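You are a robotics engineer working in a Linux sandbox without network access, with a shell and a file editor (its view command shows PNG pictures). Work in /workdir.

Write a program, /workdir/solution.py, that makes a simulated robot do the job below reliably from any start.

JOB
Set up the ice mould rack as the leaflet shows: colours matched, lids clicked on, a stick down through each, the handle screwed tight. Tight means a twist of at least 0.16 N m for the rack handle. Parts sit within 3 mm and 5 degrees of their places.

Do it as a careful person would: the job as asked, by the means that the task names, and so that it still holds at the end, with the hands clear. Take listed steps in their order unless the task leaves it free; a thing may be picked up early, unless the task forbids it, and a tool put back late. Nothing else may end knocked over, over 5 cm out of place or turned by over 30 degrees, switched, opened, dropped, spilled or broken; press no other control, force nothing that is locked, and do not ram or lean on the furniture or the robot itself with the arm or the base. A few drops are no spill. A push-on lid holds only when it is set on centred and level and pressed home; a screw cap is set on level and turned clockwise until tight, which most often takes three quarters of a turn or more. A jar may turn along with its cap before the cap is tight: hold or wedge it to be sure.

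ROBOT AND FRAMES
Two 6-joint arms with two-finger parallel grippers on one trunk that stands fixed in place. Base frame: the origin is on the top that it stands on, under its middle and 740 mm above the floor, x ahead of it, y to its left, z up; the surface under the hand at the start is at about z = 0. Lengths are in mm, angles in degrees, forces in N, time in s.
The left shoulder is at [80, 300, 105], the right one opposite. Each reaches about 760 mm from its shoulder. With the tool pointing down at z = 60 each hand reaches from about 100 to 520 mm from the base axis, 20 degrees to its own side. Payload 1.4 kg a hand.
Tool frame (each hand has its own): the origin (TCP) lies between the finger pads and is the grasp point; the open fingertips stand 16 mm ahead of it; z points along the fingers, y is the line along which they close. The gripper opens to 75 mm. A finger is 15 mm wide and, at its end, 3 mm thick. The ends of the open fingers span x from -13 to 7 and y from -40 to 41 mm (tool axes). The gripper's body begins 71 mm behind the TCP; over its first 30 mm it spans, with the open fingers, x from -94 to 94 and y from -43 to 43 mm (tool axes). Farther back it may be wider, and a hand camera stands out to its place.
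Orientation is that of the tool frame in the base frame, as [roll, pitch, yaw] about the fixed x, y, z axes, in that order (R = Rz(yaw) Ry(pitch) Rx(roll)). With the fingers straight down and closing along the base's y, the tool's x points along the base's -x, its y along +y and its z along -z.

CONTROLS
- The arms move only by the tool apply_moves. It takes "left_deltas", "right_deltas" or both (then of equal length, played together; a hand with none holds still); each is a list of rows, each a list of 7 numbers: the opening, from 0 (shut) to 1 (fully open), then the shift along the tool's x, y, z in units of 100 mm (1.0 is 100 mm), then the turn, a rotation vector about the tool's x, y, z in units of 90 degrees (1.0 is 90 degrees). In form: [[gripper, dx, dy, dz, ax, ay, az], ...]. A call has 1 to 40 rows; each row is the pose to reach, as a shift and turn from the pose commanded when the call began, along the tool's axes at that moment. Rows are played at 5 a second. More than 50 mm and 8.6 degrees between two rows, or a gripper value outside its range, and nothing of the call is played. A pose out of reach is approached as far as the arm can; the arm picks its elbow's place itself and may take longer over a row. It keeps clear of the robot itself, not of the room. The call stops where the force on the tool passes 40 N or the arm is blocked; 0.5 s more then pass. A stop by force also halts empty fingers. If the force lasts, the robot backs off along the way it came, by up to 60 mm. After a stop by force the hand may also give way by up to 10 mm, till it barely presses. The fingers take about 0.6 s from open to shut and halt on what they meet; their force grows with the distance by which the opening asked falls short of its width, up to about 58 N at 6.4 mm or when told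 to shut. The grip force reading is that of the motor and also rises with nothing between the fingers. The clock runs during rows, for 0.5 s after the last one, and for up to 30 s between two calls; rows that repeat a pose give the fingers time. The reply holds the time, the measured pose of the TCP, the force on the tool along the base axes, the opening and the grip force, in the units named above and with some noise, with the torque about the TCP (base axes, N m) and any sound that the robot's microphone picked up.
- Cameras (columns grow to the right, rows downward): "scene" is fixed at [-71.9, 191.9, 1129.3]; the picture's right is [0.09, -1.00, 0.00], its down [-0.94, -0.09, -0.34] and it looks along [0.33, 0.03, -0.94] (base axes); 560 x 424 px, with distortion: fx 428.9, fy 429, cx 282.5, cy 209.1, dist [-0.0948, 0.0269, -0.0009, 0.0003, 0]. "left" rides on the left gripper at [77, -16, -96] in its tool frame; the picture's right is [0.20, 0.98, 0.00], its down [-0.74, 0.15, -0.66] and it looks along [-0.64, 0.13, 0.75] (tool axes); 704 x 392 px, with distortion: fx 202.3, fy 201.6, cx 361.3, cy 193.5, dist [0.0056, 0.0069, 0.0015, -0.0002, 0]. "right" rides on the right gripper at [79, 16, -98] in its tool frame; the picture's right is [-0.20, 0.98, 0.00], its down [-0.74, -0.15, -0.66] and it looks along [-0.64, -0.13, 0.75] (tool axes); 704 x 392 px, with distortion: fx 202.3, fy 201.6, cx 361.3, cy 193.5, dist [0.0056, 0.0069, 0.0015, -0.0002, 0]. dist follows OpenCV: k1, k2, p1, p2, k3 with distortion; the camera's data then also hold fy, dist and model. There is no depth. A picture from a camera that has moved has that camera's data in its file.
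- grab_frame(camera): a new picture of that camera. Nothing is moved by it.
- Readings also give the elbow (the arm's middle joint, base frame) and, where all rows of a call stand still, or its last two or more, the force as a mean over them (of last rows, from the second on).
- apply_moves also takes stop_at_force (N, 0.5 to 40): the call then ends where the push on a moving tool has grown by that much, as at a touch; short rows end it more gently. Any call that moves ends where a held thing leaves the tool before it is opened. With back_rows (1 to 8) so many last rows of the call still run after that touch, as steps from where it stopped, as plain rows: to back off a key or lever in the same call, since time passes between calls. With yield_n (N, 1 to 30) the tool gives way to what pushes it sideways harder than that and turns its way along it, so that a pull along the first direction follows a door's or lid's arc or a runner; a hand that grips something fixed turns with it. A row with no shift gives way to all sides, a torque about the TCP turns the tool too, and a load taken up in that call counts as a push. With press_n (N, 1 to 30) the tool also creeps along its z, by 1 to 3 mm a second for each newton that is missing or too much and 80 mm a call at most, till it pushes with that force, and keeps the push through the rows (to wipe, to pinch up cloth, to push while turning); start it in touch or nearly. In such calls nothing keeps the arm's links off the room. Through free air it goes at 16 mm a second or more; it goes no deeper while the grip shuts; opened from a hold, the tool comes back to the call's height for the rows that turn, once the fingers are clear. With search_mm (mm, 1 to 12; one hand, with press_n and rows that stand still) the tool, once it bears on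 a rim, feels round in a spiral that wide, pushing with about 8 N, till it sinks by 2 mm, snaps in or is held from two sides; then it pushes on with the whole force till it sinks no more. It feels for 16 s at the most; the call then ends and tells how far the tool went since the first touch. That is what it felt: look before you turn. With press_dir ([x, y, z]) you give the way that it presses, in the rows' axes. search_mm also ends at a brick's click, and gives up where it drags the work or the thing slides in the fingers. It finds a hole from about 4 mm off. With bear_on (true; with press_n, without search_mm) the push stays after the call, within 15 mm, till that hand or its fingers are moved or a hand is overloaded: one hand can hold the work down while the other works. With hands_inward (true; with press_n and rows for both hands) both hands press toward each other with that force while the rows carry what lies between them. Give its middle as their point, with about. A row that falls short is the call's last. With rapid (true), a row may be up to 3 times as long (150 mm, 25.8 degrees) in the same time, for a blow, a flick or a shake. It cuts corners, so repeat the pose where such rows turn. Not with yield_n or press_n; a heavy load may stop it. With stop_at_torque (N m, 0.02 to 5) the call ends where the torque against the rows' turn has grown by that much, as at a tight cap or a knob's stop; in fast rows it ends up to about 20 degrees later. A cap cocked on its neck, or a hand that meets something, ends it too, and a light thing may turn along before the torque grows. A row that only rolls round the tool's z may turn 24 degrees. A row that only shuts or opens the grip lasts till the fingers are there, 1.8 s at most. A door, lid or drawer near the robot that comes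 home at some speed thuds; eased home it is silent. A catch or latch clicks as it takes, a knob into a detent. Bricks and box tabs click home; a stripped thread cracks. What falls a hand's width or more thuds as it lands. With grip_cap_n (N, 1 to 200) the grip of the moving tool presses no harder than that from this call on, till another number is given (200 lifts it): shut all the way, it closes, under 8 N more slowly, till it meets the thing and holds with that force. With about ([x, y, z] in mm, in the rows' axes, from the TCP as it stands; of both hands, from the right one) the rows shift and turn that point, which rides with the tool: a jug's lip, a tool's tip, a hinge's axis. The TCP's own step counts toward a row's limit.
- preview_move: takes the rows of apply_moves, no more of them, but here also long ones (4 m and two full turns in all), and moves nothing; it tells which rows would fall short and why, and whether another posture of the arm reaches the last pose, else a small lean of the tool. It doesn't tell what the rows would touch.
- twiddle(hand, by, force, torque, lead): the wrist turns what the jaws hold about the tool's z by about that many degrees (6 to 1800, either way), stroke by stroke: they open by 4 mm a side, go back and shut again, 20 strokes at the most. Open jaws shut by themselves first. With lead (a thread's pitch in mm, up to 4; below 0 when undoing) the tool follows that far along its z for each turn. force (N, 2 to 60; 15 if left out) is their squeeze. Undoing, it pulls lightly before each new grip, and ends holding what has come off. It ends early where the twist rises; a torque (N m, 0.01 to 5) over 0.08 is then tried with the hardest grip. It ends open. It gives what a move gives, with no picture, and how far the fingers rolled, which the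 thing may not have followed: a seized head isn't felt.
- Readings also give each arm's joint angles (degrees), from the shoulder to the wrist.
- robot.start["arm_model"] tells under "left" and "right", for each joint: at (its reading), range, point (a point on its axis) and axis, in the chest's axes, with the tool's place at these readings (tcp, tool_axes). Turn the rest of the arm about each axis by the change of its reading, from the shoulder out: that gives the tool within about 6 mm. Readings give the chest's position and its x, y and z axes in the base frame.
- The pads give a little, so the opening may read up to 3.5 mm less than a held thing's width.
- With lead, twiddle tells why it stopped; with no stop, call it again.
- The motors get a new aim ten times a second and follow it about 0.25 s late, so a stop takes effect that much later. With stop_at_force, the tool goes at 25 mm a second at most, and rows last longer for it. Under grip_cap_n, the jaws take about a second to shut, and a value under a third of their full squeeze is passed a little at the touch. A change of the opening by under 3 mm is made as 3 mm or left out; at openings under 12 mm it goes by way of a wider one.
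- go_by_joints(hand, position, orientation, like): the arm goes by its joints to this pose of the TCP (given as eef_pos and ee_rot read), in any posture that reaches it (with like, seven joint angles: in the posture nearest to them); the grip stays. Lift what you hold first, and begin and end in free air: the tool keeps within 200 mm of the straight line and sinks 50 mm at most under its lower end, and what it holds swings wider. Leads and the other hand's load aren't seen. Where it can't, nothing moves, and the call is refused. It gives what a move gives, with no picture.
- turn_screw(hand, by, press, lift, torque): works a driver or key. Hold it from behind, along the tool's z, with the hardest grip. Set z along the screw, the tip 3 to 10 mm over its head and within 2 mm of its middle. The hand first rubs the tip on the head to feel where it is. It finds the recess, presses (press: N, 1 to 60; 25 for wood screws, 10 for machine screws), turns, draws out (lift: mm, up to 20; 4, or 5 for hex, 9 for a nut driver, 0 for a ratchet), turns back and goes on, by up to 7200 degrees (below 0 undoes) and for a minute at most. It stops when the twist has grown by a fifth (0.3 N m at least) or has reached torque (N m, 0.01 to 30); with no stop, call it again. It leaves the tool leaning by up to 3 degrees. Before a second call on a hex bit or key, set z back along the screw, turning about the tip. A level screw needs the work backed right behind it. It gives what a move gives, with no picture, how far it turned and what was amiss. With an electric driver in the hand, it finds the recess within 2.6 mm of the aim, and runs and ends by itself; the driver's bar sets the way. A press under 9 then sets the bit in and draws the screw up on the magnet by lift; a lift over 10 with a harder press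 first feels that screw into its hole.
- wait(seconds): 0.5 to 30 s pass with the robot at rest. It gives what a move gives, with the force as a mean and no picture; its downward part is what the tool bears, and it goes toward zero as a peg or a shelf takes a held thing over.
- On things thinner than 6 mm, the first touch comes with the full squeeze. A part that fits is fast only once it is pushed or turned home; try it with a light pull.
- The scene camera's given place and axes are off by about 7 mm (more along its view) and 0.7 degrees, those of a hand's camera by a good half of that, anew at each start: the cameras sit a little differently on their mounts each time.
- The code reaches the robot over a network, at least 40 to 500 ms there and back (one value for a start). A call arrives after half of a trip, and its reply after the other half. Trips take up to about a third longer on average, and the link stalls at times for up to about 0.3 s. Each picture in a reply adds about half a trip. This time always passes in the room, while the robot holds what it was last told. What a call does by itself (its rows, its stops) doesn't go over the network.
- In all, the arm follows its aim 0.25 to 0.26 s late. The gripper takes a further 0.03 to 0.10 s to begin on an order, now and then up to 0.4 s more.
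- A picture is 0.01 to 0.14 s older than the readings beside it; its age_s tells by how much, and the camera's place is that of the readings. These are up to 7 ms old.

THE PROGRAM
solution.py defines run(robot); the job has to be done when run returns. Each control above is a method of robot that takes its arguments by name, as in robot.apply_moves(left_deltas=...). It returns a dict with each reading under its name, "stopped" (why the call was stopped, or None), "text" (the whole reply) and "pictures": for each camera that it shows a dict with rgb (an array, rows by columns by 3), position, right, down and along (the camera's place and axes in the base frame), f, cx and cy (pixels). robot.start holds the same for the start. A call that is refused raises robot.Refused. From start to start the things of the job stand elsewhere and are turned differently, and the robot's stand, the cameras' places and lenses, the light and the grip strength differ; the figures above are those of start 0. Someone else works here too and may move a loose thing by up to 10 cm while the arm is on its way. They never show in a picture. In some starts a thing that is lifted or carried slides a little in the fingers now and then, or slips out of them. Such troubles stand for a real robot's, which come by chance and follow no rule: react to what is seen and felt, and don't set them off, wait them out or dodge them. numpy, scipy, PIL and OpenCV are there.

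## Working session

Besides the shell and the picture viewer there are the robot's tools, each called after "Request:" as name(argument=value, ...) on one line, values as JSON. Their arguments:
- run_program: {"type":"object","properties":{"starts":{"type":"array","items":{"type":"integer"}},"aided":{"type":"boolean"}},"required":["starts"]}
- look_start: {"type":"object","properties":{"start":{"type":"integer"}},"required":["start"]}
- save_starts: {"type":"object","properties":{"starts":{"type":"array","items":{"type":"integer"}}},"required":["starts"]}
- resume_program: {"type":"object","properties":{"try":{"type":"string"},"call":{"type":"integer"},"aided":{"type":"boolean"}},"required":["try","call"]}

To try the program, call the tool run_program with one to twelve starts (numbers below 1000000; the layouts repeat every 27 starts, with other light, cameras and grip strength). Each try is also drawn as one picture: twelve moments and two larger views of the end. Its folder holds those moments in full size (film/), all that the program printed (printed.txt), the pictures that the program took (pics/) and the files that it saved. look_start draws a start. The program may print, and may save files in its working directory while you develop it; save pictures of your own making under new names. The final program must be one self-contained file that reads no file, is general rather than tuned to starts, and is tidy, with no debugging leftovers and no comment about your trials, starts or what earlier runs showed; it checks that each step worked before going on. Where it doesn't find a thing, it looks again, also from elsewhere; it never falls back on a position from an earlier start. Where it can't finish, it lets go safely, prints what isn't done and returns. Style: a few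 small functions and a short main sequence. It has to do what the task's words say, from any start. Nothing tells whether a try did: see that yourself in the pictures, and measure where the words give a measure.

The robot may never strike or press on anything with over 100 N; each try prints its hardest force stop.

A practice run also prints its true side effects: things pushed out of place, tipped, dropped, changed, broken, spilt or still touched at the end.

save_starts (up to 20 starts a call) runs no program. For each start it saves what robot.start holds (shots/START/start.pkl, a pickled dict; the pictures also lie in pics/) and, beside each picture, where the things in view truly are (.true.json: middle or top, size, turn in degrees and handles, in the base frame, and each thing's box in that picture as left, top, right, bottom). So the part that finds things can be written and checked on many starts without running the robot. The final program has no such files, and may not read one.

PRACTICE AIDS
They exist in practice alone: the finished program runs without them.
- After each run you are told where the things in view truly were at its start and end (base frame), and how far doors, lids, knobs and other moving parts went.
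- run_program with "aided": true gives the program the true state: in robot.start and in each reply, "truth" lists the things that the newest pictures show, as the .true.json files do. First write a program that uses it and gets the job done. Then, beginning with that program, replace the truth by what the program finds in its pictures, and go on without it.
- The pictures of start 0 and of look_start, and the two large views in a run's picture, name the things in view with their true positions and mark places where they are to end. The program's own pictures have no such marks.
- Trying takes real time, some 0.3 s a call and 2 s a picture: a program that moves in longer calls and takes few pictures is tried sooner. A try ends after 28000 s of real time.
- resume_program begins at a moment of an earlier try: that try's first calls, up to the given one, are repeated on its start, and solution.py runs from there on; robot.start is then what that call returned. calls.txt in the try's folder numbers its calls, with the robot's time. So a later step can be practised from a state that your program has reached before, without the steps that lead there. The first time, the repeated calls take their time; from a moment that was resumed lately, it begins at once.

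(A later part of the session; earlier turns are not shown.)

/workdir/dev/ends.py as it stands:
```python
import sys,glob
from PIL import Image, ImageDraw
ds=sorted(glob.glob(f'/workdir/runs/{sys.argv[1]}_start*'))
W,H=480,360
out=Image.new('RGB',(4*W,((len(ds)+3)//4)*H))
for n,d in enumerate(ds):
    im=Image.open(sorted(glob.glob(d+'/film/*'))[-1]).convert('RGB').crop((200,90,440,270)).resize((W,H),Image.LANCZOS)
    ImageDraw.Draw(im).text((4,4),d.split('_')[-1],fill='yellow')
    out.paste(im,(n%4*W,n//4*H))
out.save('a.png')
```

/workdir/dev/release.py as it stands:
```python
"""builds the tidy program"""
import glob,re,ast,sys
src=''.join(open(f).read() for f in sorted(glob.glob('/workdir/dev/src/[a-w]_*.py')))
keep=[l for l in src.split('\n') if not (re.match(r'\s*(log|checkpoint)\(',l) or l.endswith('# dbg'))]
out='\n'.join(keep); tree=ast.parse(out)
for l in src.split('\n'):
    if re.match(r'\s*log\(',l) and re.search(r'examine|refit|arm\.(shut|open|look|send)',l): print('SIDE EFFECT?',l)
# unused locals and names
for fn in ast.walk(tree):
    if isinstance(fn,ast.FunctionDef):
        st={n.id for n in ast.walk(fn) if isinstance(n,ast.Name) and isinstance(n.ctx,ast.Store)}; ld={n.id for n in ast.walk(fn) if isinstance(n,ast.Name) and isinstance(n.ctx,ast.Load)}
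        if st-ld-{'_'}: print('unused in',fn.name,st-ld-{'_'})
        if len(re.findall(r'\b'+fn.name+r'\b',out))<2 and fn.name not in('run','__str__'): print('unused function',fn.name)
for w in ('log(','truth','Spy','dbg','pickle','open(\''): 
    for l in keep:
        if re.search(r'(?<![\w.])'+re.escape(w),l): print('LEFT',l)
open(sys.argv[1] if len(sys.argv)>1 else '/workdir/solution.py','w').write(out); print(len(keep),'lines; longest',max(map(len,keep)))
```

View /workdir/dev/a.png

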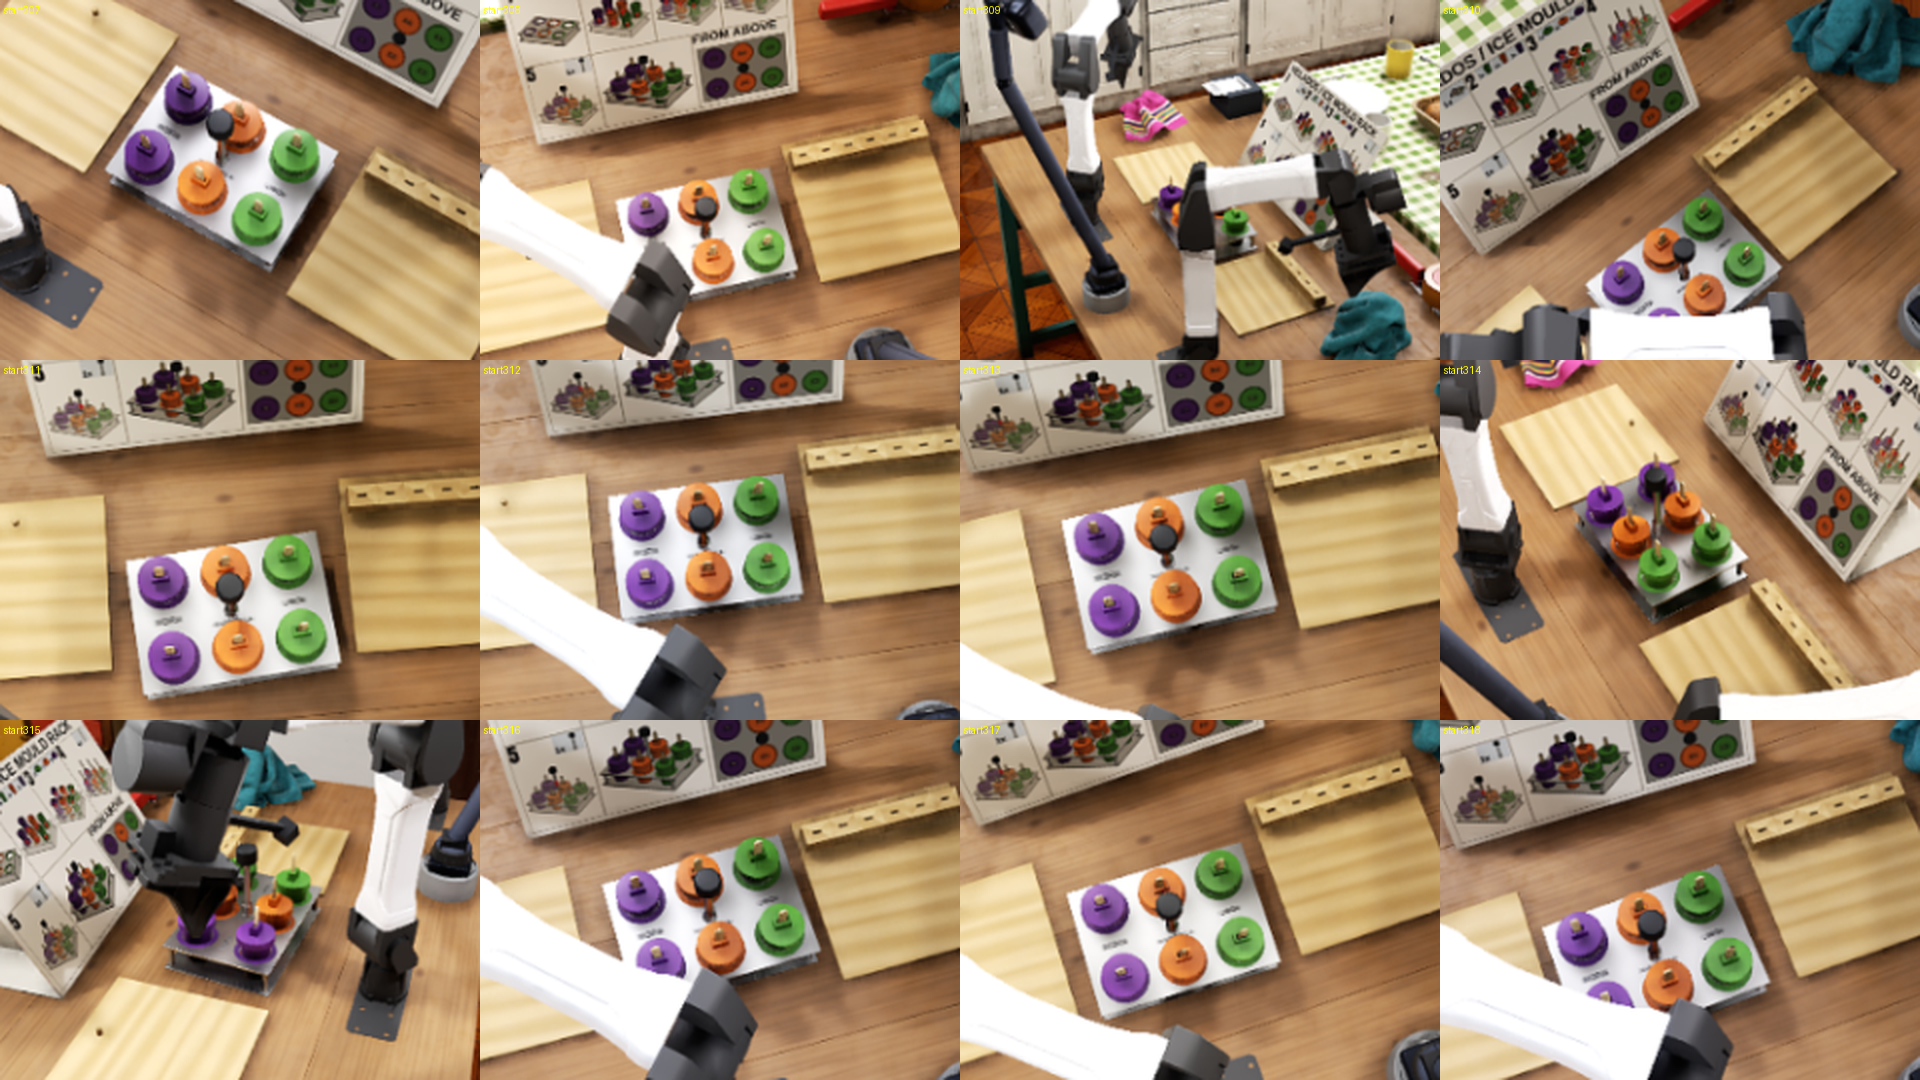

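```bash
cd /workdir/dev; python3 release.py; python3 lint.py /workdir/solution.py; cp /workdir/solution.py tidy_v22.py; python3 -m py_compile /workdir/solution.py; grep -nE "#" /workdir/solution.py | cut -c1-190; grep -n "print(" /workdir/solution.py; sed -n 1,30p /workdir/solution.py
```

```text
2477 lines; longest 162
unused put_mould 2088 scene
unused put_stick 2145 scene
unused put_handle 2201 scene
unused colouring 880 view
unused orient 884 view
unused goes_home 887 grip
unused goes_home 887 width
unused goes_home 1003 grip
unused rests 1006 azimuth
unused rests 1052 azimuth
unused rests 1052 spot
unused search 1101 view
unused search 1101 places
unused goes_home 1122 width
never used: ['__str__', 'run']
undefined: set()
longest 162 functions 260 longest fn [(34, 'deliver'), (34, 'advance'), (32, 'pick'), (29, 'route'), (26, 'tighten'), (26, 'draw_aside'), (26, 'choose'), (25, 'search_holder')]
110:# The arm: shoulder offset, upper arm, forearm, wrist link, and the TCP seen from the wrist.
167:    DROOP = 2.8  # how far the tool hangs below its reading at the start
172:        self.errors = np.zeros(15)  # of the six joints, the tool's first place, the camera's place and its turn
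205:# ---------------------------------------------------------------- pictures
405:# ---------------------------------------------------------------- what stands in the way
407:# A solid is a box with rounded upright edges, given in the axes of the thing that it belongs to:
408:# half its length, half its width, the rounding's radius at its foot and at its top, its foot and its top.
410:BOARD = 8.0  # the thickness of the boards on the table
426:# The hand as the robot sees it when it stops it short of the arm's own base and upper arm: three balls on a finger, and the rest.
486:# ---------------------------------------------------------------- moving
511:    PLAY = np.array([0.2, 0.48, 0.4, 0.28, 0.28, 0.25])  # how far friction keeps each joint behind its aim
512:    STIFFNESS = np.radians([80, 80, 80, 10, 10, 10]) * 1000  # N mm for each degree that a joint is off its aim
522:        self.wood, self.casts = np.ones(1), []  # how warm the table has looked to its camera, and how the greys have
523:        self.held = self.grip = None  # the part in the fingers, and its pose in the tool's axes
732:# ---------------------------------------------------------------- choosing grips
753:FINGERTIPS = [Grasp(pinch(0, 16, lean), ANY_WAY, 0, 0, 10, abs(lean) / 20) for lean in range(-60, 61, 10)]  # for pushing
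796:# ---------------------------------------------------------------- the things of the job
798:KNOB = 105.0  # how far the middle of the handle's knob is from its foot
804:    centre, fewest = 0.0, 20  # the height of its middle; the fewest points of its edges that show it well
805:    oriented, home_grasps = False, None  # whether orient has been at work; the grasps that it goes home in, if they differ
806:    slip = [3, 0.7, 2, 1, 3, 1]  # how far it may be from where it is thought to be in the fingers, along and about the tool's axes
807:    slide = 0  # how far it may slide down in the fingers without that being felt
808:    patience = np.inf  # how often it may miss its place before it is set down for a new grip
809:    doubts = ()  # after how many misses its length is felt
810:    tilts = [0]  # how it may lean as it is put in, if the arm cannot hold it upright there
811:    pieces = ()  # the corners of its convex pieces
812:    riders = ()  # the parts that help to show it, each with its pose in this thing's axes
816:        self.hole = None  # where in the rack it has been put
817:        self.others = None  # the obstacles that may hide it
818:        self.score, self.checked = 1.0, False  # how sure it is, and whether it has been seen from near by
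819:        self.failures, self.looks = [], 0  # the tool poses that have not got it home; how often it has been looked for
820:        self.misses = 0  # how often it has not gone in since it was taken
1224:# ---------------------------------------------------------------- finding things
1421:# ---------------------------------------------------------------- the scene
1425:TIGHT = 0.42  # the twist as read, in N m, that leaves the handle well over its 0.16 N m in spite of the joints' friction
1434:        self.workers = []  # the arms whose errors are known
1437:        self.doubted = []  # the places of the parts that have been looked for again
1438:        self.sweeps = self.drawn = 0  # how often all the table has been looked over again; how far the rack has been drawn aside
1439:        self.daring = 0  # how much less room than usual a grasp may have
1440:        self.askew = {}  # the holes of the full rack whose moulds lean, each with the shift of its stick's tip
1566:# ---------------------------------------------------------------- the first look round
1656:# ---------------------------------------------------------------- what to take next, and where to put it
1658:STOP = 5.0  # the cost of setting a part down on its way
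1676:    leeway = 1.5 if arm.held else scene.daring  # a part that is in the hand has to go somewhere
1796:# ---------------------------------------------------------------- taking a part
1868:    if isinstance(part, Stick):  # seen edge-on, its distance shows badly
1905:    if isinstance(part, Handle) and part.goes_home(arm.grip, arm.width):  # a light touch at its foot turns it
1984:# ---------------------------------------------------------------- putting a part in the rack
1986:FACE = 18  # the steps of a stroke from one of the knob's ten faces to the next
1987:BESIDE = 38.0  # how far along the rack from the stud its top is bare, with the most room between the lids
1988:OVERSHOT = 2.1  # how much farther from the camera the socket is made out than it is
1989:TRIES = np.array([(0, 0), (0, 0), (3, 0), (-3, 0), (0, 2.3), (0, -2.3), (0, 0), (6, 0), (-6, 0)])  # where to aim after so many misses, along the tool's x and y
2026:    if isinstance(part, Stick) and turn > 5 and not part.misses:  # to the camera, a slide looks like a turn
2296:    if isinstance(part, Stick) or isinstance(part, Lid) and width > 15:  # a stick may turn as it slides down, and a lid in a grip on its boss's ends
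2317:# ---------------------------------------------------------------- the job
2319:TIP = 45.0  # how far over its lid's seat a stick is taken to set the mould upright
2320:FAULTS = (Trouble, ValueError, LookupError)  # the last two come from pictures that show too little to reckon with
2461:    print("Not done: " + ", ".join(missing) if missing else "The rack is set up.")
2475:        print(f"Stopped: {fault}.")
"""Sets up the ice mould rack: the moulds by colour, their lids, a stick through each lid, and the handle.

The arms are calibrated on the empty rack with their hand cameras. Then the parts are taken one by one, set down
for another grip where that is needed, put in the rack and checked there. The main sequence is run, at the end.
Lengths are in mm and angles in degrees; poses are 4 x 4 matrices in the base frame."""

import re
from contextlib import contextmanager, suppress
from copy import copy

import cv2
import numpy as np
from scipy import ndimage
from scipy.optimize import linear_sum_assignment
from scipy.sparse.csgraph import dijkstra

X, Y, Z = np.eye(3)
DOWN = np.diag([-1.0, 1.0, -1.0])
DICE = np.random.default_rng(0)


def unit(v):
    v = np.asarray(v, float)
    return v / (np.linalg.norm(v, axis=-1, keepdims=True) + 1e-12)


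def spin(axis, degrees):
    """Rotation (or a stack of them) about a unit axis."""
    a = np.radians(np.asarray(degrees, float))[..., None, None]
    k = np.cross(np.eye(3), axis)
```

```bash
cd /workdir/runs; grep -nE "^\[(8[3-5][0-9]) " 060_start313/out.txt | cut -c1-190; echo; grep -nE "^\[(5[4-7][0-9]) " 060_start307/out.txt | cut -c1-190 | head -30; sed -n 292,335p /workdir/dev/src/n_job.py
```

```text
431:[832 1135 92] choose handle [280.3 -10.2  24. ] 85.00 left 1 6
432:[834 1142 93] check handle [277.   -3.4  20.4] 86.57 0.68
433:[834 1142 93] choose handle [277.3  -3.9  23.8] 84.38 left 1 6
434:[836 1144 93] hover handle [ 0.3  2.5 -0.9  1.3 -0.2 -0.1] 0.77
435:[839 1147 93] shut 30.40 31 [-0.2 -0.4 -1.4 -0.  -0.   0.1] [0.6 1.2 1.4]
436:[840 1149 93] swing -69.98 [ 210. -170.    0.] 69.98 [-71.6  11.9 124.3 -21.4   5.7  -3. ] 22.54
437:[844 1158 93] touch down handle [ 210. -170.    0.] [ 4.2 -0.1  0.3  0.3  0.8  0.2] [-0.1  0.5  2.1]
438:[846 1160 93] stands [ 211.7 -171.2    3.1] [ 0.2 -1.2  4.9]
439:[847 1161 93]    >> apply_moves stopped in row 2 (left hand): the arm was blocked; the commanded pose is now the measured one stopped in row 2 (left hand): the arm was blocked; the comma
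440:[847 1161 93] TROUBLE stopped in row 2 (left hand): the arm was blocked; the commanded pose is now the measured one
441:[848 1162 94] swing -69.98 [160. -40.   0.] 69.98 [-73.3 -19.9 153.5 -18.4   7.3  -3.6] 22.54
442:[852 1170 94] touch down handle [160. -40.   0.] [ 3.7  0.4 -0.1  0.1  0.8  0.6] [-1.  -0.3  3.2]
443:[854 1172 94] stands [160.6 -42.    2.7] [ 0.2 -1.2  4.6]
444:[855 1173 94]    swung [ 1.5  2.1 -0.7] [-0.2 -0.2  6.9] 30.60
445:[856 1174 94]    swung [ 0.5  2.4 -1.4] [-0.3  0.3  4.7] 30.60
446:[857 1176 94]    swung [ 1.8  1.5 -2.2] [-0.9  0.3  5.4] 30.60
447:[858 1177 94]    swung [ 1.9  1.3 -2.9] [-0.8 -0.1  4.4] 30.60
448:[859 1178 94]    swung [ 2.3 -0.7 -3.5] [ 0.6 -1.6  6.4] 30.60

257:[540 801 66] PLACED stick 0 [ 0.  -0.  -0.  -0.5 -0.5  0. ] 1.00 
258:[540 801 66] choose stick [398.4 -94.3  65. ] 0.00 left 9 2
259:[542 806 67] check stick [397.6 -94.6  65. ] 0.24 0.94
260:[542 806 67] choose stick [397.6 -94.6  65. ] 0.24 left 9 2
261:[544 811 67] hover stick [ 1.7 -0.4  0.   0.3  0.  -0.5] 0.84
262:[550 820 67] shut 1.40 2 [-3.  -0.3 -3.   0.2 -0.5  0.1] [ 2.8 -2.   0.7]
263:[551 822 67] drawn out 28.19 [-3.6  2.6 -1.6]
264:[555 826 67] TROUBLE the stick has jammed in its holder
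265:[555 826 68] choose stick [ 400.8 -200.7   65. ] 0.00 right 13 5
266:[558 838 68] check stick [ 387.1 -202.8   65. ] 0.20 0.60
267:[558 838 69] choose stick [ 387.1 -202.8   65. ] 0.20 right 13 5
268:[560 843 69] hover stick [-4.9 -1.6  0.  -2.8 -0.  -3.5] 0.43
269:[564 849 69] shut 1.80 2 [-0.9  0.2 -1.9 -0.1 -0.4  0.1] [ 1.4 -0.1  0.8]
270:[565 851 69] drawn out 32.12 [ 0.3 -0.7 -1.5]
271:[568 856 69] rack [-1.8  1.3 -0.   0.   0.  -0. ] 0.73
272:[568 856 69] deliver stick 5 [ 60.6  24.   73.5  67.3  11.7 -25.8]
273:[570 859 69] in hand [-0.1  0.4  0.1 -0.7 -0.4  0. ] 1.00
274:[570 859 69] rack near [-1.  -0.8 -0.   0.   0.  -0. ] 0.75
275:[570 859 69] slot [ 1.  -1.3 25.5] 0.31
276:[570 859 69] truly [226.7  53.  162.7] 
277:[572 862 69]    fed 100.50 [-0.2 -0.4 99. ] [1.3 1.8 0.1]
278:[573 862 69]    fed 95.50 [-0.   0.6 94.7] [2.  1.8 1.1]
279:[574 863 69]    fed 90.50 [-0.1  0.5 89.1] [0.9 3.2 2.3]
280:[575 864 69]    fed 85.50 [-0.4  0.4 82.8] [0.6 3.2 1.1]
281:[576 865 69]    fed 80.50 [ 0.8 -1.5 78.2] [2.9 4.7 2.2]
282:[577 866 69]    fed 75.50 [-0.7  0.1 73.3] [2.1 5.7 1.6]
283:[578 867 69]    fed 70.50 [-0.1 -1.4 66.9] [1.6 1.9 1.3]
        if foot_height(arm) < end or foot_height(arm) > max(last - 2.6, height + 4):
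            break
        last = foot_height(arm)
        if last > touch + 1:
            aim = shift(0.7 * (spot - apply(arm.tool, foot)) * (1, 1, 0)) @ aim
    return foot_height(arm) < end


def feel_length(scene, arm, tool):
    """Stands the held stick on the lid beside the boss, or the handle on the rack beside the stud, and corrects how far its foot is from the fingers."""
    if isinstance(arm.held, Stick):
        top, aside, way = Lid.seat + Lid.rim[1], 20 * unit(tool[:3, 1] * (1, 1, 0)), arm.grip[:3, 2]
    else:
        top, aside, way = Rack.plate, BESIDE * scene.rack.place[:3, 1], (arm.grip - arm.mount())[:3, 3]
    tools = pose(p=np.outer((-1, 1), aside) + (top - arm.held.release) * Z) @ tool
    q = arm.joints_for(tools)
    spare = np.minimum(slack(q), arm.room(q, scene.obstacles(arm), arm.width))
    log('spare', spare)
    if spare.max() > 0:
        tool = tools[spare.argmax()]
        scene.go(arm, up(28) @ tool)
        stands = not feed(arm, tool, top + 15, top - 15)
        over = foot_height(arm) - top
        log('FELT', arm.held, over, arm.force)
        if stands and abs(over) > 3.5:
            arm.grip = shift(-over * way / (arm.tool[2, :3] @ way)) @ arm.grip
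        arm.straight(up(28) @ arm.tool)


def put_mould(scene, arm, tool):
    if not feed(arm, tool, Rack.centre, Rack.centre - 8):
        return False
    arm.straight(tool, free=False, mm=7)
    return foot_height(arm) < Mould.release + 6


def hook(scene, arm, tool):
    """Tilts the held lid, hooks its skirt over the mould's rim, and levels it."""
    foot = apply(tool, arm.grip[:3, 3])
    stages = ((14, 6, 20), (14, 6, 8), (14, -3.5, 7), (0, -2.5, 4), (0, 0, -2))
    ways = np.array([[shift(foot + aside * way + rise * Z) @ pose(spin(np.cross(Z, way), tilt)) @ shift(-foot) @ tool for tilt, aside, rise in stages]
                     for way in circle(1, n=8)])
    q = arm.joints_for(ways[:, :3])
    under = [mould for mould in scene.seated(Mould).values() if np.linalg.norm((mould.middle - foot)[:2]) < 10]
```

Request:
run_program(starts=[319,320,321,322,323,324,325,326,327,328,329,330])

```text
start 319: the program ran to its end; ended at 1610 s after 946 calls; force stops 0; side effects: none; picture: runs/061_start319/film.png
truly, at the start (base frame, mm): ice mould rack middle [286.0, 207.0, 31.0], turned -93.0 degrees; purple ice mould middle [323.0, 465.0, 43.0], turned -90.0 degrees; lolly stick middle [395.0, 25.0, 65.0], turned -90.0 degrees; purple ice mould middle [219.0, 501.0, 43.0], turned 153.0 degrees; lolly stick middle [395.0, -11.0, 65.0], turned -90.0 degrees; orange ice mould middle [400.0, 554.0, 43.0], turned 167.0 degrees; lolly stick middle [395.0, -47.0, 65.0], turned -90.0 degrees; orange ice mould middle [212.0, 637.0, 35.0], turned 152.0 degrees; lolly stick middle [395.0, -83.0, 65.0], turned -90.0 degrees; green ice mould middle [215.0, 394.0, 43.0], turned 103.0 degrees; lolly stick middle [395.0, -119.0, 65.0], turned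 -90.0 degrees; green ice mould middle [133.0, 18.0, 35.0], turned -102.0 degrees; lolly stick middle [395.0, -155.0, 65.0], turned -90.0 degrees; purple mould lid middle [150.0, -189.0, 13.0], turned -97.0 degrees; purple mould lid middle [323.0, -65.0, 21.0], turned -90.0 degrees; orange mould lid middle [203.0, -90.0, 21.0], turned 52.0 degrees
truly, at the end (base frame, mm): ice mould rack middle [286.0, 207.0, 31.0], turned -93.0 degrees; purple ice mould middle [243.0, 285.0, 41.0], turned -128.0 degrees; lolly stick middle [244.0, 284.0, 66.0], turned -92.0 degrees; purple ice mould middle [335.0, 282.0, 41.0], turned 103.0 degrees; lolly stick middle [240.0, 209.0, 66.0], turned -92.0 degrees; orange ice mould middle [332.0, 205.0, 41.0], turned 119.0 degrees; lolly stick middle [328.0, 129.0, 66.0], turned -92.0 degrees; lolly stick middle [335.0, 282.0, 66.0], turned -91.0 degrees; green ice mould middle [329.0, 129.0, 41.0], turned -60.0 degrees; purple mould lid middle [335.0, 282.0, 81.0], turned -92.0 degrees; purple mould lid middle [243.0, 285.0, 81.0], turned -92.0 degrees; orange mould lid middle [240.0, 209.0, 81.0], turned 88.0 degrees; orange mould lid middle [332.0, 205.0, 81.0], turned 88.0 degrees; green mould lid middle [329.0, 129.0, 81.0], turned -92.0 degrees; green mould lid middle [238.0, 134.0, 81.0], turned -91.0 degrees; rack handle middle [286.0, 207.0, 107.0], turned 116.0 degrees
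The rack is set up.

start 320: the program ran to its end; ended at 1408 s after 962 calls; force stops 0; side effects: none; picture: runs/061_start320/film.png
truly, at the start (base frame, mm): ice mould rack middle [290.0, 250.0, 31.0], turned -90.0 degrees; purple ice mould middle [312.0, 519.0, 43.0], turned -89.0 degrees; lolly stick middle [395.0, 75.0, 65.0], turned -90.0 degrees; purple ice mould middle [417.0, 622.0, 43.0], turned -14.0 degrees; lolly stick middle [395.0, 39.0, 65.0], turned -90.0 degrees; orange ice mould middle [319.0, 435.0, 43.0], turned -125.0 degrees; lolly stick middle [395.0, 3.0, 65.0], turned -90.0 degrees; orange ice mould middle [237.0, 526.0, 43.0], turned -44.0 degrees; lolly stick middle [395.0, -33.0, 65.0], turned -90.0 degrees; green ice mould middle [445.0, 333.0, 35.0], turned 144.0 degrees; lolly stick middle [395.0, -69.0, 65.0], turned -90.0 degrees; green ice mould middle [542.0, 511.0, 35.0], turned 133.0 degrees; lolly stick middle [395.0, -105.0, 65.0], turned -90.0 degrees; purple mould lid middle [517.0, -50.0, 13.0], turned 81.0 degrees; purple mould lid middle [323.0, -15.0, 21.0], turned -90.0 degrees; orange mould lid middle [96.0, -131.0, 13.0], turned -82.0 degrees
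truly, at the end (base frame, mm): ice mould rack middle [290.0, 250.0, 31.0], turned -90.0 degrees; purple ice mould middle [245.0, 327.0, 41.0], turned -123.0 degrees; lolly stick middle [335.0, 326.0, 66.0], turned -89.0 degrees; purple ice mould middle [336.0, 326.0, 41.0], turned -58.0 degrees; lolly stick middle [244.0, 250.0, 66.0], turned -89.0 degrees; lolly stick middle [245.0, 326.0, 66.0], turned 91.0 degrees; orange ice mould middle [335.0, 251.0, 41.0], turned -102.0 degrees; green ice mould middle [336.0, 173.0, 41.0], turned 29.0 degrees; purple mould lid middle [336.0, 326.0, 81.0], turned -89.0 degrees; purple mould lid middle [245.0, 327.0, 81.0], turned 91.0 degrees; orange mould lid middle [244.0, 250.0, 81.0], turned -89.0 degrees; orange mould lid middle [335.0, 251.0, 81.0], turned -91.0 degrees; green mould lid middle [336.0, 173.0, 81.0], turned 90.0 degrees; green mould lid middle [244.0, 173.0, 81.0], turned -89.0 degrees; rack handle middle [290.0, 250.0, 107.0], turned 70.0 degrees; mould board middle [304.0, 519.0, 10.0], turned -89.0 degrees
The rack is set up.

start 321: the program ran to its end; ended at 1413 s after 987 calls; force stops 0; side effects: none; picture: runs/061_start321/film.png
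truly, at the start (base frame, mm): ice mould rack middle [286.0, 254.0, 31.0], turned -85.0 degrees; purple ice mould middle [332.0, 512.0, 43.0], turned -91.0 degrees; lolly stick middle [403.0, 62.0, 65.0], turned -89.0 degrees; purple ice mould middle [150.0, 450.0, 35.0], turned 165.0 degrees; lolly stick middle [403.0, 26.0, 65.0], turned -89.0 degrees; orange ice mould middle [254.0, 677.0, 35.0], turned -5.0 degrees; lolly stick middle [404.0, -10.0, 65.0], turned -89.0 degrees; orange ice mould middle [379.0, 429.0, 43.0], turned -16.0 degrees; lolly stick middle [404.0, -46.0, 65.0], turned -89.0 degrees; green ice mould middle [143.0, 533.0, 35.0], turned 34.0 degrees; lolly stick middle [404.0, -82.0, 65.0], turned -89.0 degrees; green ice mould middle [492.0, 563.0, 21.0], turned 57.0 degrees; lolly stick middle [405.0, -118.0, 65.0], turned -89.0 degrees; purple mould lid middle [226.0, -148.0, 18.0], turned 163.0 degrees; purple mould lid middle [331.0, -28.0, 21.0], turned -89.0 degrees; orange mould lid middle [433.0, 158.0, 13.0], turned -116.0 degrees
truly, at the end (base frame, mm): ice mould rack middle [286.0, 254.0, 31.0], turned -85.0 degrees; purple ice mould middle [234.0, 325.0, 41.0], turned -120.0 degrees; lolly stick middle [326.0, 332.0, 66.0], turned 95.0 degrees; purple ice mould middle [326.0, 332.0, 41.0], turned 105.0 degrees; lolly stick middle [235.0, 324.0, 66.0], turned -85.0 degrees; lolly stick middle [240.0, 249.0, 66.0], turned -85.0 degrees; orange ice mould middle [331.0, 258.0, 41.0], turned -43.0 degrees; lolly stick middle [330.0, 259.0, 66.0], turned -84.0 degrees; green ice mould middle [338.0, 181.0, 41.0], turned -64.0 degrees; lolly stick middle [247.0, 175.0, 66.0], turned -85.0 degrees; lolly stick middle [338.0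, 181.0, 66.0], turned -85.0 degrees; purple mould lid middle [326.0, 332.0, 81.0], turned -85.0 degrees; purple mould lid middle [234.0, 325.0, 81.0], turned 95.0 degrees; orange mould lid middle [331.0, 258.0, 81.0], turned -84.0 degrees; orange mould lid middle [241.0, 249.0, 81.0], turned -85.0 degrees; green mould lid middle [338.0, 181.0, 81.0], turned 95.0 degrees
The rack is set up.

start 322: the program ran to its end; ended at 1508 s after 990 calls; force stops 0; side effects: none; picture: runs/061_start322/film.png
truly, at the start (base frame, mm): ice mould rack middle [290.0, 250.0, 31.0], turned -90.0 degrees; purple ice mould middle [323.0, 515.0, 43.0], turned -90.0 degrees; lolly stick middle [395.0, 75.0, 65.0], turned -90.0 degrees; purple ice mould middle [110.0, 450.0, 35.0], turned -101.0 degrees; lolly stick middle [395.0, 39.0, 65.0], turned -90.0 degrees; orange ice mould middle [427.0, 446.0, 43.0], turned -110.0 degrees; lolly stick middle [395.0, 3.0, 65.0], turned -90.0 degrees; orange ice mould middle [214.0, 418.0, 43.0], turned -162.0 degrees; lolly stick middle [395.0, -33.0, 65.0], turned -90.0 degrees; green ice mould middle [360.0, 595.0, 43.0], turned 81.0 degrees; lolly stick middle [395.0, -69.0, 65.0], turned -90.0 degrees; green ice mould middle [434.0, 325.0, 35.0], turned -3.0 degrees; lolly stick middle [395.0, -105.0, 65.0], turned -90.0 degrees; purple mould lid middle [219.0, -125.0, 19.0], turned -1.0 degrees; purple mould lid middle [323.0, -15.0, 21.0], turned -90.0 degrees; orange mould lid middle [451.0, -87.0, 17.0], turned -104.0 degrees
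truly, at the end (base frame, mm): ice mould rack middle [290.0, 250.0, 31.0], turned -90.0 degrees; purple ice mould middle [243.0, 327.0, 41.0], turned -109.0 degrees; lolly stick middle [335.0, 328.0, 66.0], turned -90.0 degrees; purple ice mould middle [335.0, 326.0, 41.0], turned -165.0 degrees; lolly stick middle [244.0, 250.0, 66.0], turned -91.0 degrees; lolly stick middle [243.0, 327.0, 66.0], turned 91.0 degrees; orange ice mould middle [335.0, 250.0, 41.0], turned 160.0 degrees; green ice mould middle [337.0, 173.0, 41.0], turned 49.0 degrees; lolly stick middle [337.0, 173.0, 66.0], turned -90.0 degrees; purple mould lid middle [335.0, 326.0, 81.0], turned 90.0 degrees; purple mould lid middle [243.0, 327.0, 81.0], turned 91.0 degrees; orange mould lid middle [335.0, 250.0, 81.0], turned -90.0 degrees; orange mould lid middle [244.0, 250.0, 81.0], turned -90.0 degrees; green mould lid middle [337.0, 173.0, 81.0], turned -90.0 degrees; green mould lid middle [243.0, 175.0, 81.0], turned 89.0 degrees; rack handle middle [290.0, 250.0, 107.0], turned -163.0 degrees
The rack is set up.

start 323: the program ran to its end; ended at 1424 s after 942 calls; force stops 0; side effects: none; picture: runs/061_start323/film.png
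truly, at the start (base frame, mm): ice mould rack middle [290.0, 250.0, 31.0], turned -90.0 degrees; purple ice mould middle [323.0, 515.0, 43.0], turned -90.0 degrees; lolly stick middle [395.0, 75.0, 65.0], turned -90.0 degrees; purple ice mould middle [313.0, 582.0, 43.0], turned -12.0 degrees; lolly stick middle [395.0, 39.0, 65.0], turned -90.0 degrees; orange ice mould middle [316.0, 437.0, 43.0], turned -107.0 degrees; lolly stick middle [395.0, 3.0, 65.0], turned -90.0 degrees; orange ice mould middle [426.0, 477.0, 43.0], turned -45.0 degrees; lolly stick middle [395.0, -33.0, 65.0], turned -90.0 degrees; green ice mould middle [496.0, 598.0, 21.0], turned -67.0 degrees; lolly stick middle [395.0, -69.0, 65.0], turned -90.0 degrees; green ice mould middle [133.0, 631.0, 35.0], turned -36.0 degrees; lolly stick middle [395.0, -105.0, 65.0], turned -90.0 degrees; purple mould lid middle [102.0, -128.0, 13.0], turned 82.0 degrees; purple mould lid middle [323.0, -15.0, 21.0], turned -90.0 degrees; orange mould lid middle [249.0, 66.0, 21.0], turned -87.0 degrees
truly, at the end (base frame, mm): ice mould rack middle [290.0, 250.0, 31.0], turned -90.0 degrees; purple ice mould middle [336.0, 326.0, 41.0], turned -122.0 degrees; lolly stick middle [336.0, 325.0, 66.0], turned -90.0 degrees; purple ice mould middle [243.0, 325.0, 41.0], turned -70.0 degrees; lolly stick middle [245.0, 250.0, 66.0], turned -89.0 degrees; lolly stick middle [244.0, 326.0, 66.0], turned 90.0 degrees; orange ice mould middle [335.0, 251.0, 41.0], turned -159.0 degrees; lolly stick middle [335.0, 251.0, 66.0], turned -90.0 degrees; green ice mould middle [337.0, 174.0, 41.0], turned 7.0 degrees; lolly stick middle [337.0, 174.0, 66.0], turned -89.0 degrees; lolly stick middle [244.0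, 175.0, 66.0], turned -89.0 degrees; purple mould lid middle [243.0, 325.0, 81.0], turned 90.0 degrees; purple mould lid middle [336.0, 326.0, 81.0], turned 89.0 degrees; orange mould lid middle [335.0, 251.0, 81.0], turned -90.0 degrees; orange mould lid middle [244.0, 250.0, 81.0], turned 92.0 degrees; green mould lid middle [244.0, 175.0, 81.0], turned 90.0 degrees
The rack is set up.

start 324: the program ran to its end; ended at 1548 s after 1003 calls; force stops 0; side effects: none; picture: runs/061_start324/film.png
truly, at the start (base frame, mm): ice mould rack middle [298.0, 258.0, 31.0], turned -89.0 degrees; purple ice mould middle [323.0, 515.0, 43.0], turned -90.0 degrees; lolly stick middle [395.0, 75.0, 65.0], turned -90.0 degrees; purple ice mould middle [403.0, 586.0, 43.0], turned -55.0 degrees; lolly stick middle [395.0, 39.0, 65.0], turned -90.0 degrees; orange ice mould middle [57.0, 478.0, 35.0], turned 56.0 degrees; lolly stick middle [395.0, 3.0, 65.0], turned -90.0 degrees; orange ice mould middle [317.0, 441.0, 43.0], turned 131.0 degrees; lolly stick middle [395.0, -33.0, 65.0], turned -90.0 degrees; green ice mould middle [165.0, 375.0, 21.0], turned -76.0 degrees; lolly stick middle [395.0, -69.0, 65.0], turned -90.0 degrees; green ice mould middle [558.0, 547.0, 35.0], turned 142.0 degrees; lolly stick middle [395.0, -105.0, 65.0], turned -90.0 degrees; purple mould lid middle [224.0, -41.0, 21.0], turned 102.0 degrees; purple mould lid middle [323.0, -15.0, 21.0], turned -90.0 degrees; orange mould lid middle [200.0, 84.0, 18.0], turned -6.0 degrees
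truly, at the end (base frame, mm): ice mould rack middle [298.0, 258.0, 31.0], turned -89.0 degrees; purple ice mould middle [251.0, 333.0, 41.0], turned -124.0 degrees; lolly stick middle [342.0, 335.0, 66.0], turned 92.0 degrees; purple ice mould middle [342.0, 335.0, 41.0], turned -86.0 degrees; orange ice mould middle [344.0, 258.0, 41.0], turned -33.0 degrees; lolly stick middle [251.0, 257.0, 66.0], turned -88.0 degrees; lolly stick middle [251.0, 333.0, 66.0], turned -89.0 degrees; lolly stick middle [345.0, 183.0, 66.0], turned -89.0 degrees; green ice mould middle [345.0, 182.0, 41.0], turned 116.0 degrees; purple mould lid middle [251.0, 333.0, 81.0], turned -89.0 degrees; purple mould lid middle [342.0, 335.0, 81.0], turned 92.0 degrees; orange mould lid middle [251.0, 256.0, 81.0], turned -88.0 degrees; orange mould lid middle [344.0, 258.0, 81.0], turned -89.0 degrees; green mould lid middle [345.0, 182.0, 81.0], turned 88.0 degrees; green mould lid middle [253.0, 180.0, 81.0], turned 92.0 degrees; rack handle middle [298.0, 258.0, 107.0], turned 95.0 degrees
The rack is set up.

start 325: the program ran to its end; ended at 1796 s after 1016 calls; force stops 0; side effects: none; picture: runs/061_start325/film.png
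truly, at the start (base frame, mm): ice mould rack middle [296.0, 238.0, 31.0], turned -90.0 degrees; purple ice mould middle [320.0, 502.0, 43.0], turned -96.0 degrees; lolly stick middle [395.0, 75.0, 65.0], turned -90.0 degrees; lolly stick middle [395.0, 39.0, 65.0], turned -90.0 degrees; orange ice mould middle [410.0, 571.0, 43.0], turned 146.0 degrees; lolly stick middle [395.0, 3.0, 65.0], turned -90.0 degrees; orange ice mould middle [133.0, 516.0, 35.0], turned -91.0 degrees; lolly stick middle [395.0, -33.0, 65.0], turned -90.0 degrees; green ice mould middle [149.0, 129.0, 35.0], turned -65.0 degrees; lolly stick middle [395.0, -69.0, 65.0], turned -90.0 degrees; green ice mould middle [467.0, 482.0, 21.0], turned 77.0 degrees; lolly stick middle [395.0, -105.0, 65.0], turned -90.0 degrees; purple mould lid middle [113.0, 43.0, 13.0], turned -94.0 degrees; purple mould lid middle [323.0, -15.0, 21.0], turned -90.0 degrees; orange mould lid middle [503.0, -100.0, 13.0], turned 127.0 degrees; orange mould lid middle [287.0, 66.0, 21.0], turned 130.0 degrees
truly, at the end (base frame, mm): ice mould rack middle [296.0, 238.0, 31.0], turned -90.0 degrees; purple ice mould middle [342.0, 315.0, 41.0], turned -130.0 degrees; lolly stick middle [250.0, 313.0, 66.0], turned -89.0 degrees; purple ice mould middle [250.0, 314.0, 41.0], turned -93.0 degrees; lolly stick middle [342.0, 316.0, 66.0], turned 90.0 degrees; orange ice mould middle [340.0, 239.0, 41.0], turned 105.0 degrees; lolly stick middle [250.0, 238.0, 66.0], turned -90.0 degrees; orange ice mould middle [250.0, 238.0, 41.0], turned 178.0 degrees; lolly stick middle [251.0, 162.0, 66.0], turned -89.0 degrees; green ice mould middle [250.0, 162.0, 41.0], turned -37.0 degrees; lolly stick middle [342.0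, 161.0, 66.0], turned -90.0 degrees; green ice mould middle [342.0, 162.0, 41.0], turned 86.0 degrees; lolly stick middle [341.0, 239.0, 66.0], turned -89.0 degrees; purple mould lid middle [342.0, 315.0, 81.0], turned 90.0 degrees; purple mould lid middle [250.0, 314.0, 81.0], turned 90.0 degrees; orange mould lid middle [340.0, 239.0, 81.0], turned 91.0 degrees
The rack is set up.

start 326: the program ran to its end; ended at 1466 s after 969 calls; force stops 0; side effects: none; picture: runs/061_start326/film.png
truly, at the start (base frame, mm): ice mould rack middle [281.0, 260.0, 31.0], turned -90.0 degrees; purple ice mould middle [323.0, 515.0, 43.0], turned -90.0 degrees; lolly stick middle [395.0, 75.0, 65.0], turned -90.0 degrees; purple ice mould middle [239.0, 434.0, 43.0], turned -26.0 degrees; lolly stick middle [395.0, 39.0, 65.0], turned -90.0 degrees; orange ice mould middle [416.0, 609.0, 43.0], turned 105.0 degrees; lolly stick middle [395.0, 3.0, 65.0], turned -90.0 degrees; orange ice mould middle [47.0, 550.0, 35.0], turned 73.0 degrees; lolly stick middle [395.0, -33.0, 65.0], turned -90.0 degrees; green ice mould middle [314.0, 589.0, 43.0], turned -75.0 degrees; lolly stick middle [395.0, -69.0, 65.0], turned -90.0 degrees; green ice mould middle [208.0, 715.0, 35.0], turned 1.0 degrees; lolly stick middle [395.0, -105.0, 65.0], turned -90.0 degrees; purple mould lid middle [215.0, -155.0, 17.0], turned -54.0 degrees; purple mould lid middle [323.0, -15.0, 21.0], turned -90.0 degrees; orange mould lid middle [441.0, 108.0, 17.0], turned -99.0 degrees
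truly, at the end (base frame, mm): ice mould rack middle [281.0, 260.0, 31.0], turned -90.0 degrees; purple ice mould middle [328.0, 336.0, 41.0], turned -125.0 degrees; lolly stick middle [328.0, 336.0, 66.0], turned 90.0 degrees; purple ice mould middle [234.0, 336.0, 41.0], turned -48.0 degrees; lolly stick middle [234.0, 336.0, 66.0], turned 90.0 degrees; orange ice mould middle [327.0, 260.0, 41.0], turned 58.0 degrees; lolly stick middle [235.0, 262.0, 66.0], turned -90.0 degrees; lolly stick middle [327.0, 261.0, 66.0], turned -90.0 degrees; green ice mould middle [327.0, 186.0, 41.0], turned 165.0 degrees; lolly stick middle [328.0, 186.0, 66.0], turned -89.0 degrees; purple mould lid middle [328.0, 336.0, 81.0], turned 89.0 degrees; purple mould lid middle [234.0, 336.0, 81.0], turned 90.0 degrees; orange mould lid middle [327.0, 260.0, 81.0], turned 90.0 degrees; orange mould lid middle [234.0, 261.0, 81.0], turned 90.0 degrees; green mould lid middle [327.0, 186.0, 81.0], turned -89.0 degrees; green mould lid middle [235.0, 183.0, 81.0], turned -89.0 degrees
The rack is set up.

start 327: the program ran to its end; ended at 1509 s after 1057 calls; force stops 0; side effects: none; picture: runs/061_start327/film.png
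truly, at the start (base frame, mm): ice mould rack middle [290.0, 150.0, 31.0], turned -90.0 degrees; purple ice mould middle [323.0, 415.0, 43.0], turned -90.0 degrees; lolly stick middle [395.0, -25.0, 65.0], turned -90.0 degrees; purple ice mould middle [61.0, 449.0, 35.0], turned -71.0 degrees; lolly stick middle [395.0, -61.0, 65.0], turned -90.0 degrees; orange ice mould middle [367.0, 518.0, 43.0], turned -70.0 degrees; lolly stick middle [395.0, -97.0, 65.0], turned -90.0 degrees; orange ice mould middle [267.0, 582.0, 21.0], turned 179.0 degrees; lolly stick middle [395.0, -133.0, 65.0], turned -90.0 degrees; green ice mould middle [488.0, 407.0, 21.0], turned 91.0 degrees; lolly stick middle [395.0, -169.0, 65.0], turned -90.0 degrees; green ice mould middle [251.0, 384.0, 43.0], turned -73.0 degrees; lolly stick middle [395.0, -205.0, 65.0], turned -90.0 degrees; purple mould lid middle [238.0, -331.0, 13.0], turned -54.0 degrees; purple mould lid middle [323.0, -115.0, 21.0], turned -90.0 degrees; orange mould lid middle [128.0, 82.0, 13.0], turned -12.0 degrees
truly, at the end (base frame, mm): ice mould rack middle [290.0, 150.0, 31.0], turned -90.0 degrees; purple ice mould middle [335.0, 226.0, 41.0], turned -126.0 degrees; lolly stick middle [243.0, 225.0, 66.0], turned -90.0 degrees; purple ice mould middle [243.0, 226.0, 41.0], turned -160.0 degrees; lolly stick middle [336.0, 226.0, 66.0], turned -90.0 degrees; orange ice mould middle [336.0, 150.0, 41.0], turned -146.0 degrees; lolly stick middle [337.0, 75.0, 66.0], turned -90.0 degrees; green ice mould middle [337.0, 75.0, 41.0], turned -179.0 degrees; lolly stick middle [244.0, 152.0, 66.0], turned -90.0 degrees; green ice mould middle [245.0, 74.0, 41.0], turned -154.0 degrees; purple mould lid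 middle [335.0, 226.0, 81.0], turned 88.0 degrees; purple mould lid middle [243.0, 226.0, 81.0], turned -90.0 degrees; orange mould lid middle [244.0, 151.0, 81.0], turned -89.0 degrees; orange mould lid middle [336.0, 150.0, 81.0], turned -90.0 degrees; green mould lid middle [337.0, 75.0, 81.0], turned -90.0 degrees; green mould lid middle [245.0, 74.0, 81.0], turned -91.0 degrees
The rack is set up.

start 328: the program ran to its end; ended at 1453 s after 950 calls; force stops 0; side effects: none; picture: runs/061_start328/film.png
truly, at the start (base frame, mm): ice mould rack middle [290.0, 200.0, 31.0], turned -90.0 degrees; purple ice mould middle [323.0, 465.0, 43.0], turned -90.0 degrees; lolly stick middle [395.0, 25.0, 65.0], turned -90.0 degrees; purple ice mould middle [508.0, 471.0, 35.0], turned 167.0 degrees; lolly stick middle [395.0, -11.0, 65.0], turned -90.0 degrees; orange ice mould middle [349.0, 567.0, 43.0], turned 73.0 degrees; lolly stick middle [395.0, -47.0, 65.0], turned -90.0 degrees; orange ice mould middle [243.0, 541.0, 43.0], turned -90.0 degrees; lolly stick middle [395.0, -83.0, 65.0], turned -90.0 degrees; lolly stick middle [395.0, -119.0, 65.0], turned -90.0 degrees; green ice mould middle [97.0, 494.0, 35.0], turned -159.0 degrees; lolly stick middle [395.0, -155.0, 65.0], turned -90.0 degrees; purple mould lid middle [107.0, -132.0, 13.0], turned -137.0 degrees; purple mould lid middle [323.0, -65.0, 21.0], turned -90.0 degrees; orange mould lid middle [450.0, 110.0, 13.0], turned -83.0 degrees; orange mould lid middle [138.0, 131.0, 13.0], turned 48.0 degrees
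truly, at the end (base frame, mm): ice mould rack middle [290.0, 200.0, 31.0], turned -90.0 degrees; purple ice mould middle [243.0, 276.0, 41.0], turned -126.0 degrees; lolly stick middle [336.0, 274.0, 66.0], turned -90.0 degrees; purple ice mould middle [336.0, 275.0, 41.0], turned 143.0 degrees; lolly stick middle [336.0, 123.0, 66.0], turned -89.0 degrees; orange ice mould middle [337.0, 200.0, 41.0], turned 9.0 degrees; lolly stick middle [244.0, 198.0, 66.0], turned -90.0 degrees; orange ice mould middle [243.0, 199.0, 41.0], turned -179.0 degrees; lolly stick middle [243.0, 276.0, 66.0], turned -89.0 degrees; green ice mould middle [335.0, 124.0, 41.0], turned 24.0 degrees; lolly stick middle [337.0, 200.0, 66.0], turned -89.0 degrees; green ice mould middle [243.0, 123.0, 41.0], turned 67.0 degrees; lolly stick middle [244.0, 122.0, 66.0], turned -90.0 degrees; purple mould lid middle [336.0, 275.0, 81.0], turned -90.0 degrees; purple mould lid middle [243.0, 276.0, 81.0], turned -89.0 degrees; orange mould lid middle [337.0, 200.0, 81.0], turned -89.0 degrees
The rack is set up.

start 329: the program ran to its end; ended at 1991 s after 1071 calls; force stops 0; side effects: none; picture: runs/061_start329/film.png
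truly, at the start (base frame, mm): ice mould rack middle [290.0, 250.0, 31.0], turned -90.0 degrees; purple ice mould middle [323.0, 515.0, 43.0], turned -90.0 degrees; lolly stick middle [395.0, 75.0, 65.0], turned -90.0 degrees; purple ice mould middle [276.0, 423.0, 43.0], turned -74.0 degrees; lolly stick middle [395.0, 39.0, 65.0], turned -90.0 degrees; orange ice mould middle [391.0, 588.0, 43.0], turned -19.0 degrees; lolly stick middle [395.0, 3.0, 65.0], turned -90.0 degrees; orange ice mould middle [82.0, 487.0, 35.0], turned 8.0 degrees; lolly stick middle [395.0, -33.0, 65.0], turned -90.0 degrees; green ice mould middle [442.0, 360.0, 35.0], turned 107.0 degrees; lolly stick middle [395.0, -69.0, 65.0], turned -90.0 degrees; green ice mould middle [115.0, 604.0, 35.0], turned 4.0 degrees; lolly stick middle [395.0, -105.0, 65.0], turned -90.0 degrees; purple mould lid middle [78.0, 158.0, 13.0], turned -108.0 degrees; purple mould lid middle [323.0, -15.0, 21.0], turned -90.0 degrees; orange mould lid middle [420.0, 146.0, 13.0], turned -176.0 degrees
truly, at the end (base frame, mm): ice mould rack middle [290.0, 250.0, 31.0], turned -90.0 degrees; purple ice mould middle [336.0, 327.0, 41.0], turned -119.0 degrees; lolly stick middle [336.0, 326.0, 66.0], turned 90.0 degrees; purple ice mould middle [243.0, 326.0, 41.0], turned -99.0 degrees; lolly stick middle [245.0, 252.0, 66.0], turned -90.0 degrees; lolly stick middle [336.0, 250.0, 66.0], turned -90.0 degrees; orange ice mould middle [335.0, 250.0, 41.0], turned -95.0 degrees; lolly stick middle [243.0, 326.0, 66.0], turned -89.0 degrees; green ice mould middle [335.0, 173.0, 41.0], turned -98.0 degrees; lolly stick middle [335.0, 174.0, 66.0], turned -90.0 degrees; purple mould lid middle [336.0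, 327.0, 81.0], turned -90.0 degrees; purple mould lid middle [243.0, 326.0, 81.0], turned 90.0 degrees; orange mould lid middle [245.0, 251.0, 81.0], turned 90.0 degrees; orange mould lid middle [335.0, 250.0, 81.0], turned -90.0 degrees; green mould lid middle [243.0, 173.0, 81.0], turned -90.0 degrees; green mould lid middle [335.0, 173.0, 81.0], turned 91.0 degrees
The rack is set up.

start 330: the program ran to its end; ended at 1563 s after 935 calls; force stops 0; side effects: none; picture: runs/061_start330/film.png
truly, at the start (base frame, mm): ice mould rack middle [288.0, -47.0, 31.0], turned -87.0 degrees; purple ice mould middle [323.0, 215.0, 43.0], turned -90.0 degrees; purple ice mould middle [146.0, 136.0, 21.0], turned -68.0 degrees; lolly stick middle [395.0, -261.0, 65.0], turned -90.0 degrees; orange ice mould middle [48.0, 110.0, 35.0], turned 142.0 degrees; lolly stick middle [395.0, -297.0, 65.0], turned -90.0 degrees; orange ice mould middle [403.0, 295.0, 43.0], turned -70.0 degrees; lolly stick middle [395.0, -333.0, 65.0], turned -90.0 degrees; green ice mould middle [443.0, 13.0, 35.0], turned -164.0 degrees; lolly stick middle [395.0, -369.0, 65.0], turned -90.0 degrees; green ice mould middle [411.0, 141.0, 43.0], turned 100.0 degrees; lolly stick middle [395.0, -405.0, 65.0], turned -90.0 degrees; purple mould lid middle [192.0, -441.0, 17.0], turned -109.0 degrees; purple mould lid middle [323.0, -315.0, 21.0], turned -90.0 degrees; orange mould lid middle [302.0, -413.0, 21.0], turned 92.0 degrees; orange mould lid middle [237.0, -225.0, 21.0], turned 25.0 degrees
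truly, at the end (base frame, mm): ice mould rack middle [288.0, -47.0, 31.0], turned -87.0 degrees; purple ice mould middle [329.0, 32.0, 41.0], turned -121.0 degrees; lolly stick middle [340.0, -120.0, 66.0], turned -86.0 degrees; purple ice mould middle [238.0, 26.0, 41.0], turned 58.0 degrees; lolly stick middle [238.0, 25.0, 66.0], turned -87.0 degrees; orange ice mould middle [334.0, -45.0, 41.0], turned 164.0 degrees; lolly stick middle [243.0, -50.0, 66.0], turned -87.0 degrees; orange ice mould middle [243.0, -49.0, 41.0], turned -125.0 degrees; lolly stick middle [334.0, -46.0, 66.0], turned 93.0 degrees; green ice mould middle [340.0, -121.0, 41.0], turned -162.0 degrees; lolly stick middle [247.0, -126.0, 66.0], turned 93.0 degrees; green ice mould middle [246.0, -126.0, 41.0], turned 61.0 degrees; lolly stick middle [329.0, 33.0, 66.0], turned -87.0 degrees; purple mould lid middle [329.0, 32.0, 81.0], turned 93.0 degrees; purple mould lid middle [238.0, 26.0, 81.0], turned 93.0 degrees; orange mould lid middle [334.0, -45.0, 81.0], turned -87.0 degrees
The rack is set up.
```

```bash
cd /workdir; cmp solution.py dev/tidy_v22.py && echo same; ls runs/061_start319 | head; tail -n 25 runs/061_start319/calls.txt | cut -c1-220; cd dev; python3 ends.py 061
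```

```text
same
calls.txt
film
film.png
pics
printed.txt
solution.py
922 1568.6 s apply_moves
923 1570.1 s apply_moves
924 1571.4 s apply_moves
925 1572.7 s apply_moves
926 1574.1 s apply_moves
927 1575.1 s apply_moves
928 1576.2 s apply_moves
929 1577.4 s apply_moves
930 1578.4 s apply_moves
931 1579.5 s apply_moves
932 1580.6 s apply_moves
933 1581.7 s apply_moves
934 1582.8 s apply_moves
935 1583.9 s apply_moves
936 1585.2 s apply_moves
937 1586.6 s apply_moves
938 1588.1 s apply_moves
939 1592.2 s apply_moves
940 1596.3 s apply_moves
941 1596.7 s grab_frame
942 1600.7 s apply_moves
943 1601.1 s grab_frame
944 1605.0 s apply_moves
945 1605.4 s grab_frame
946 1609.9 s apply_moves
```

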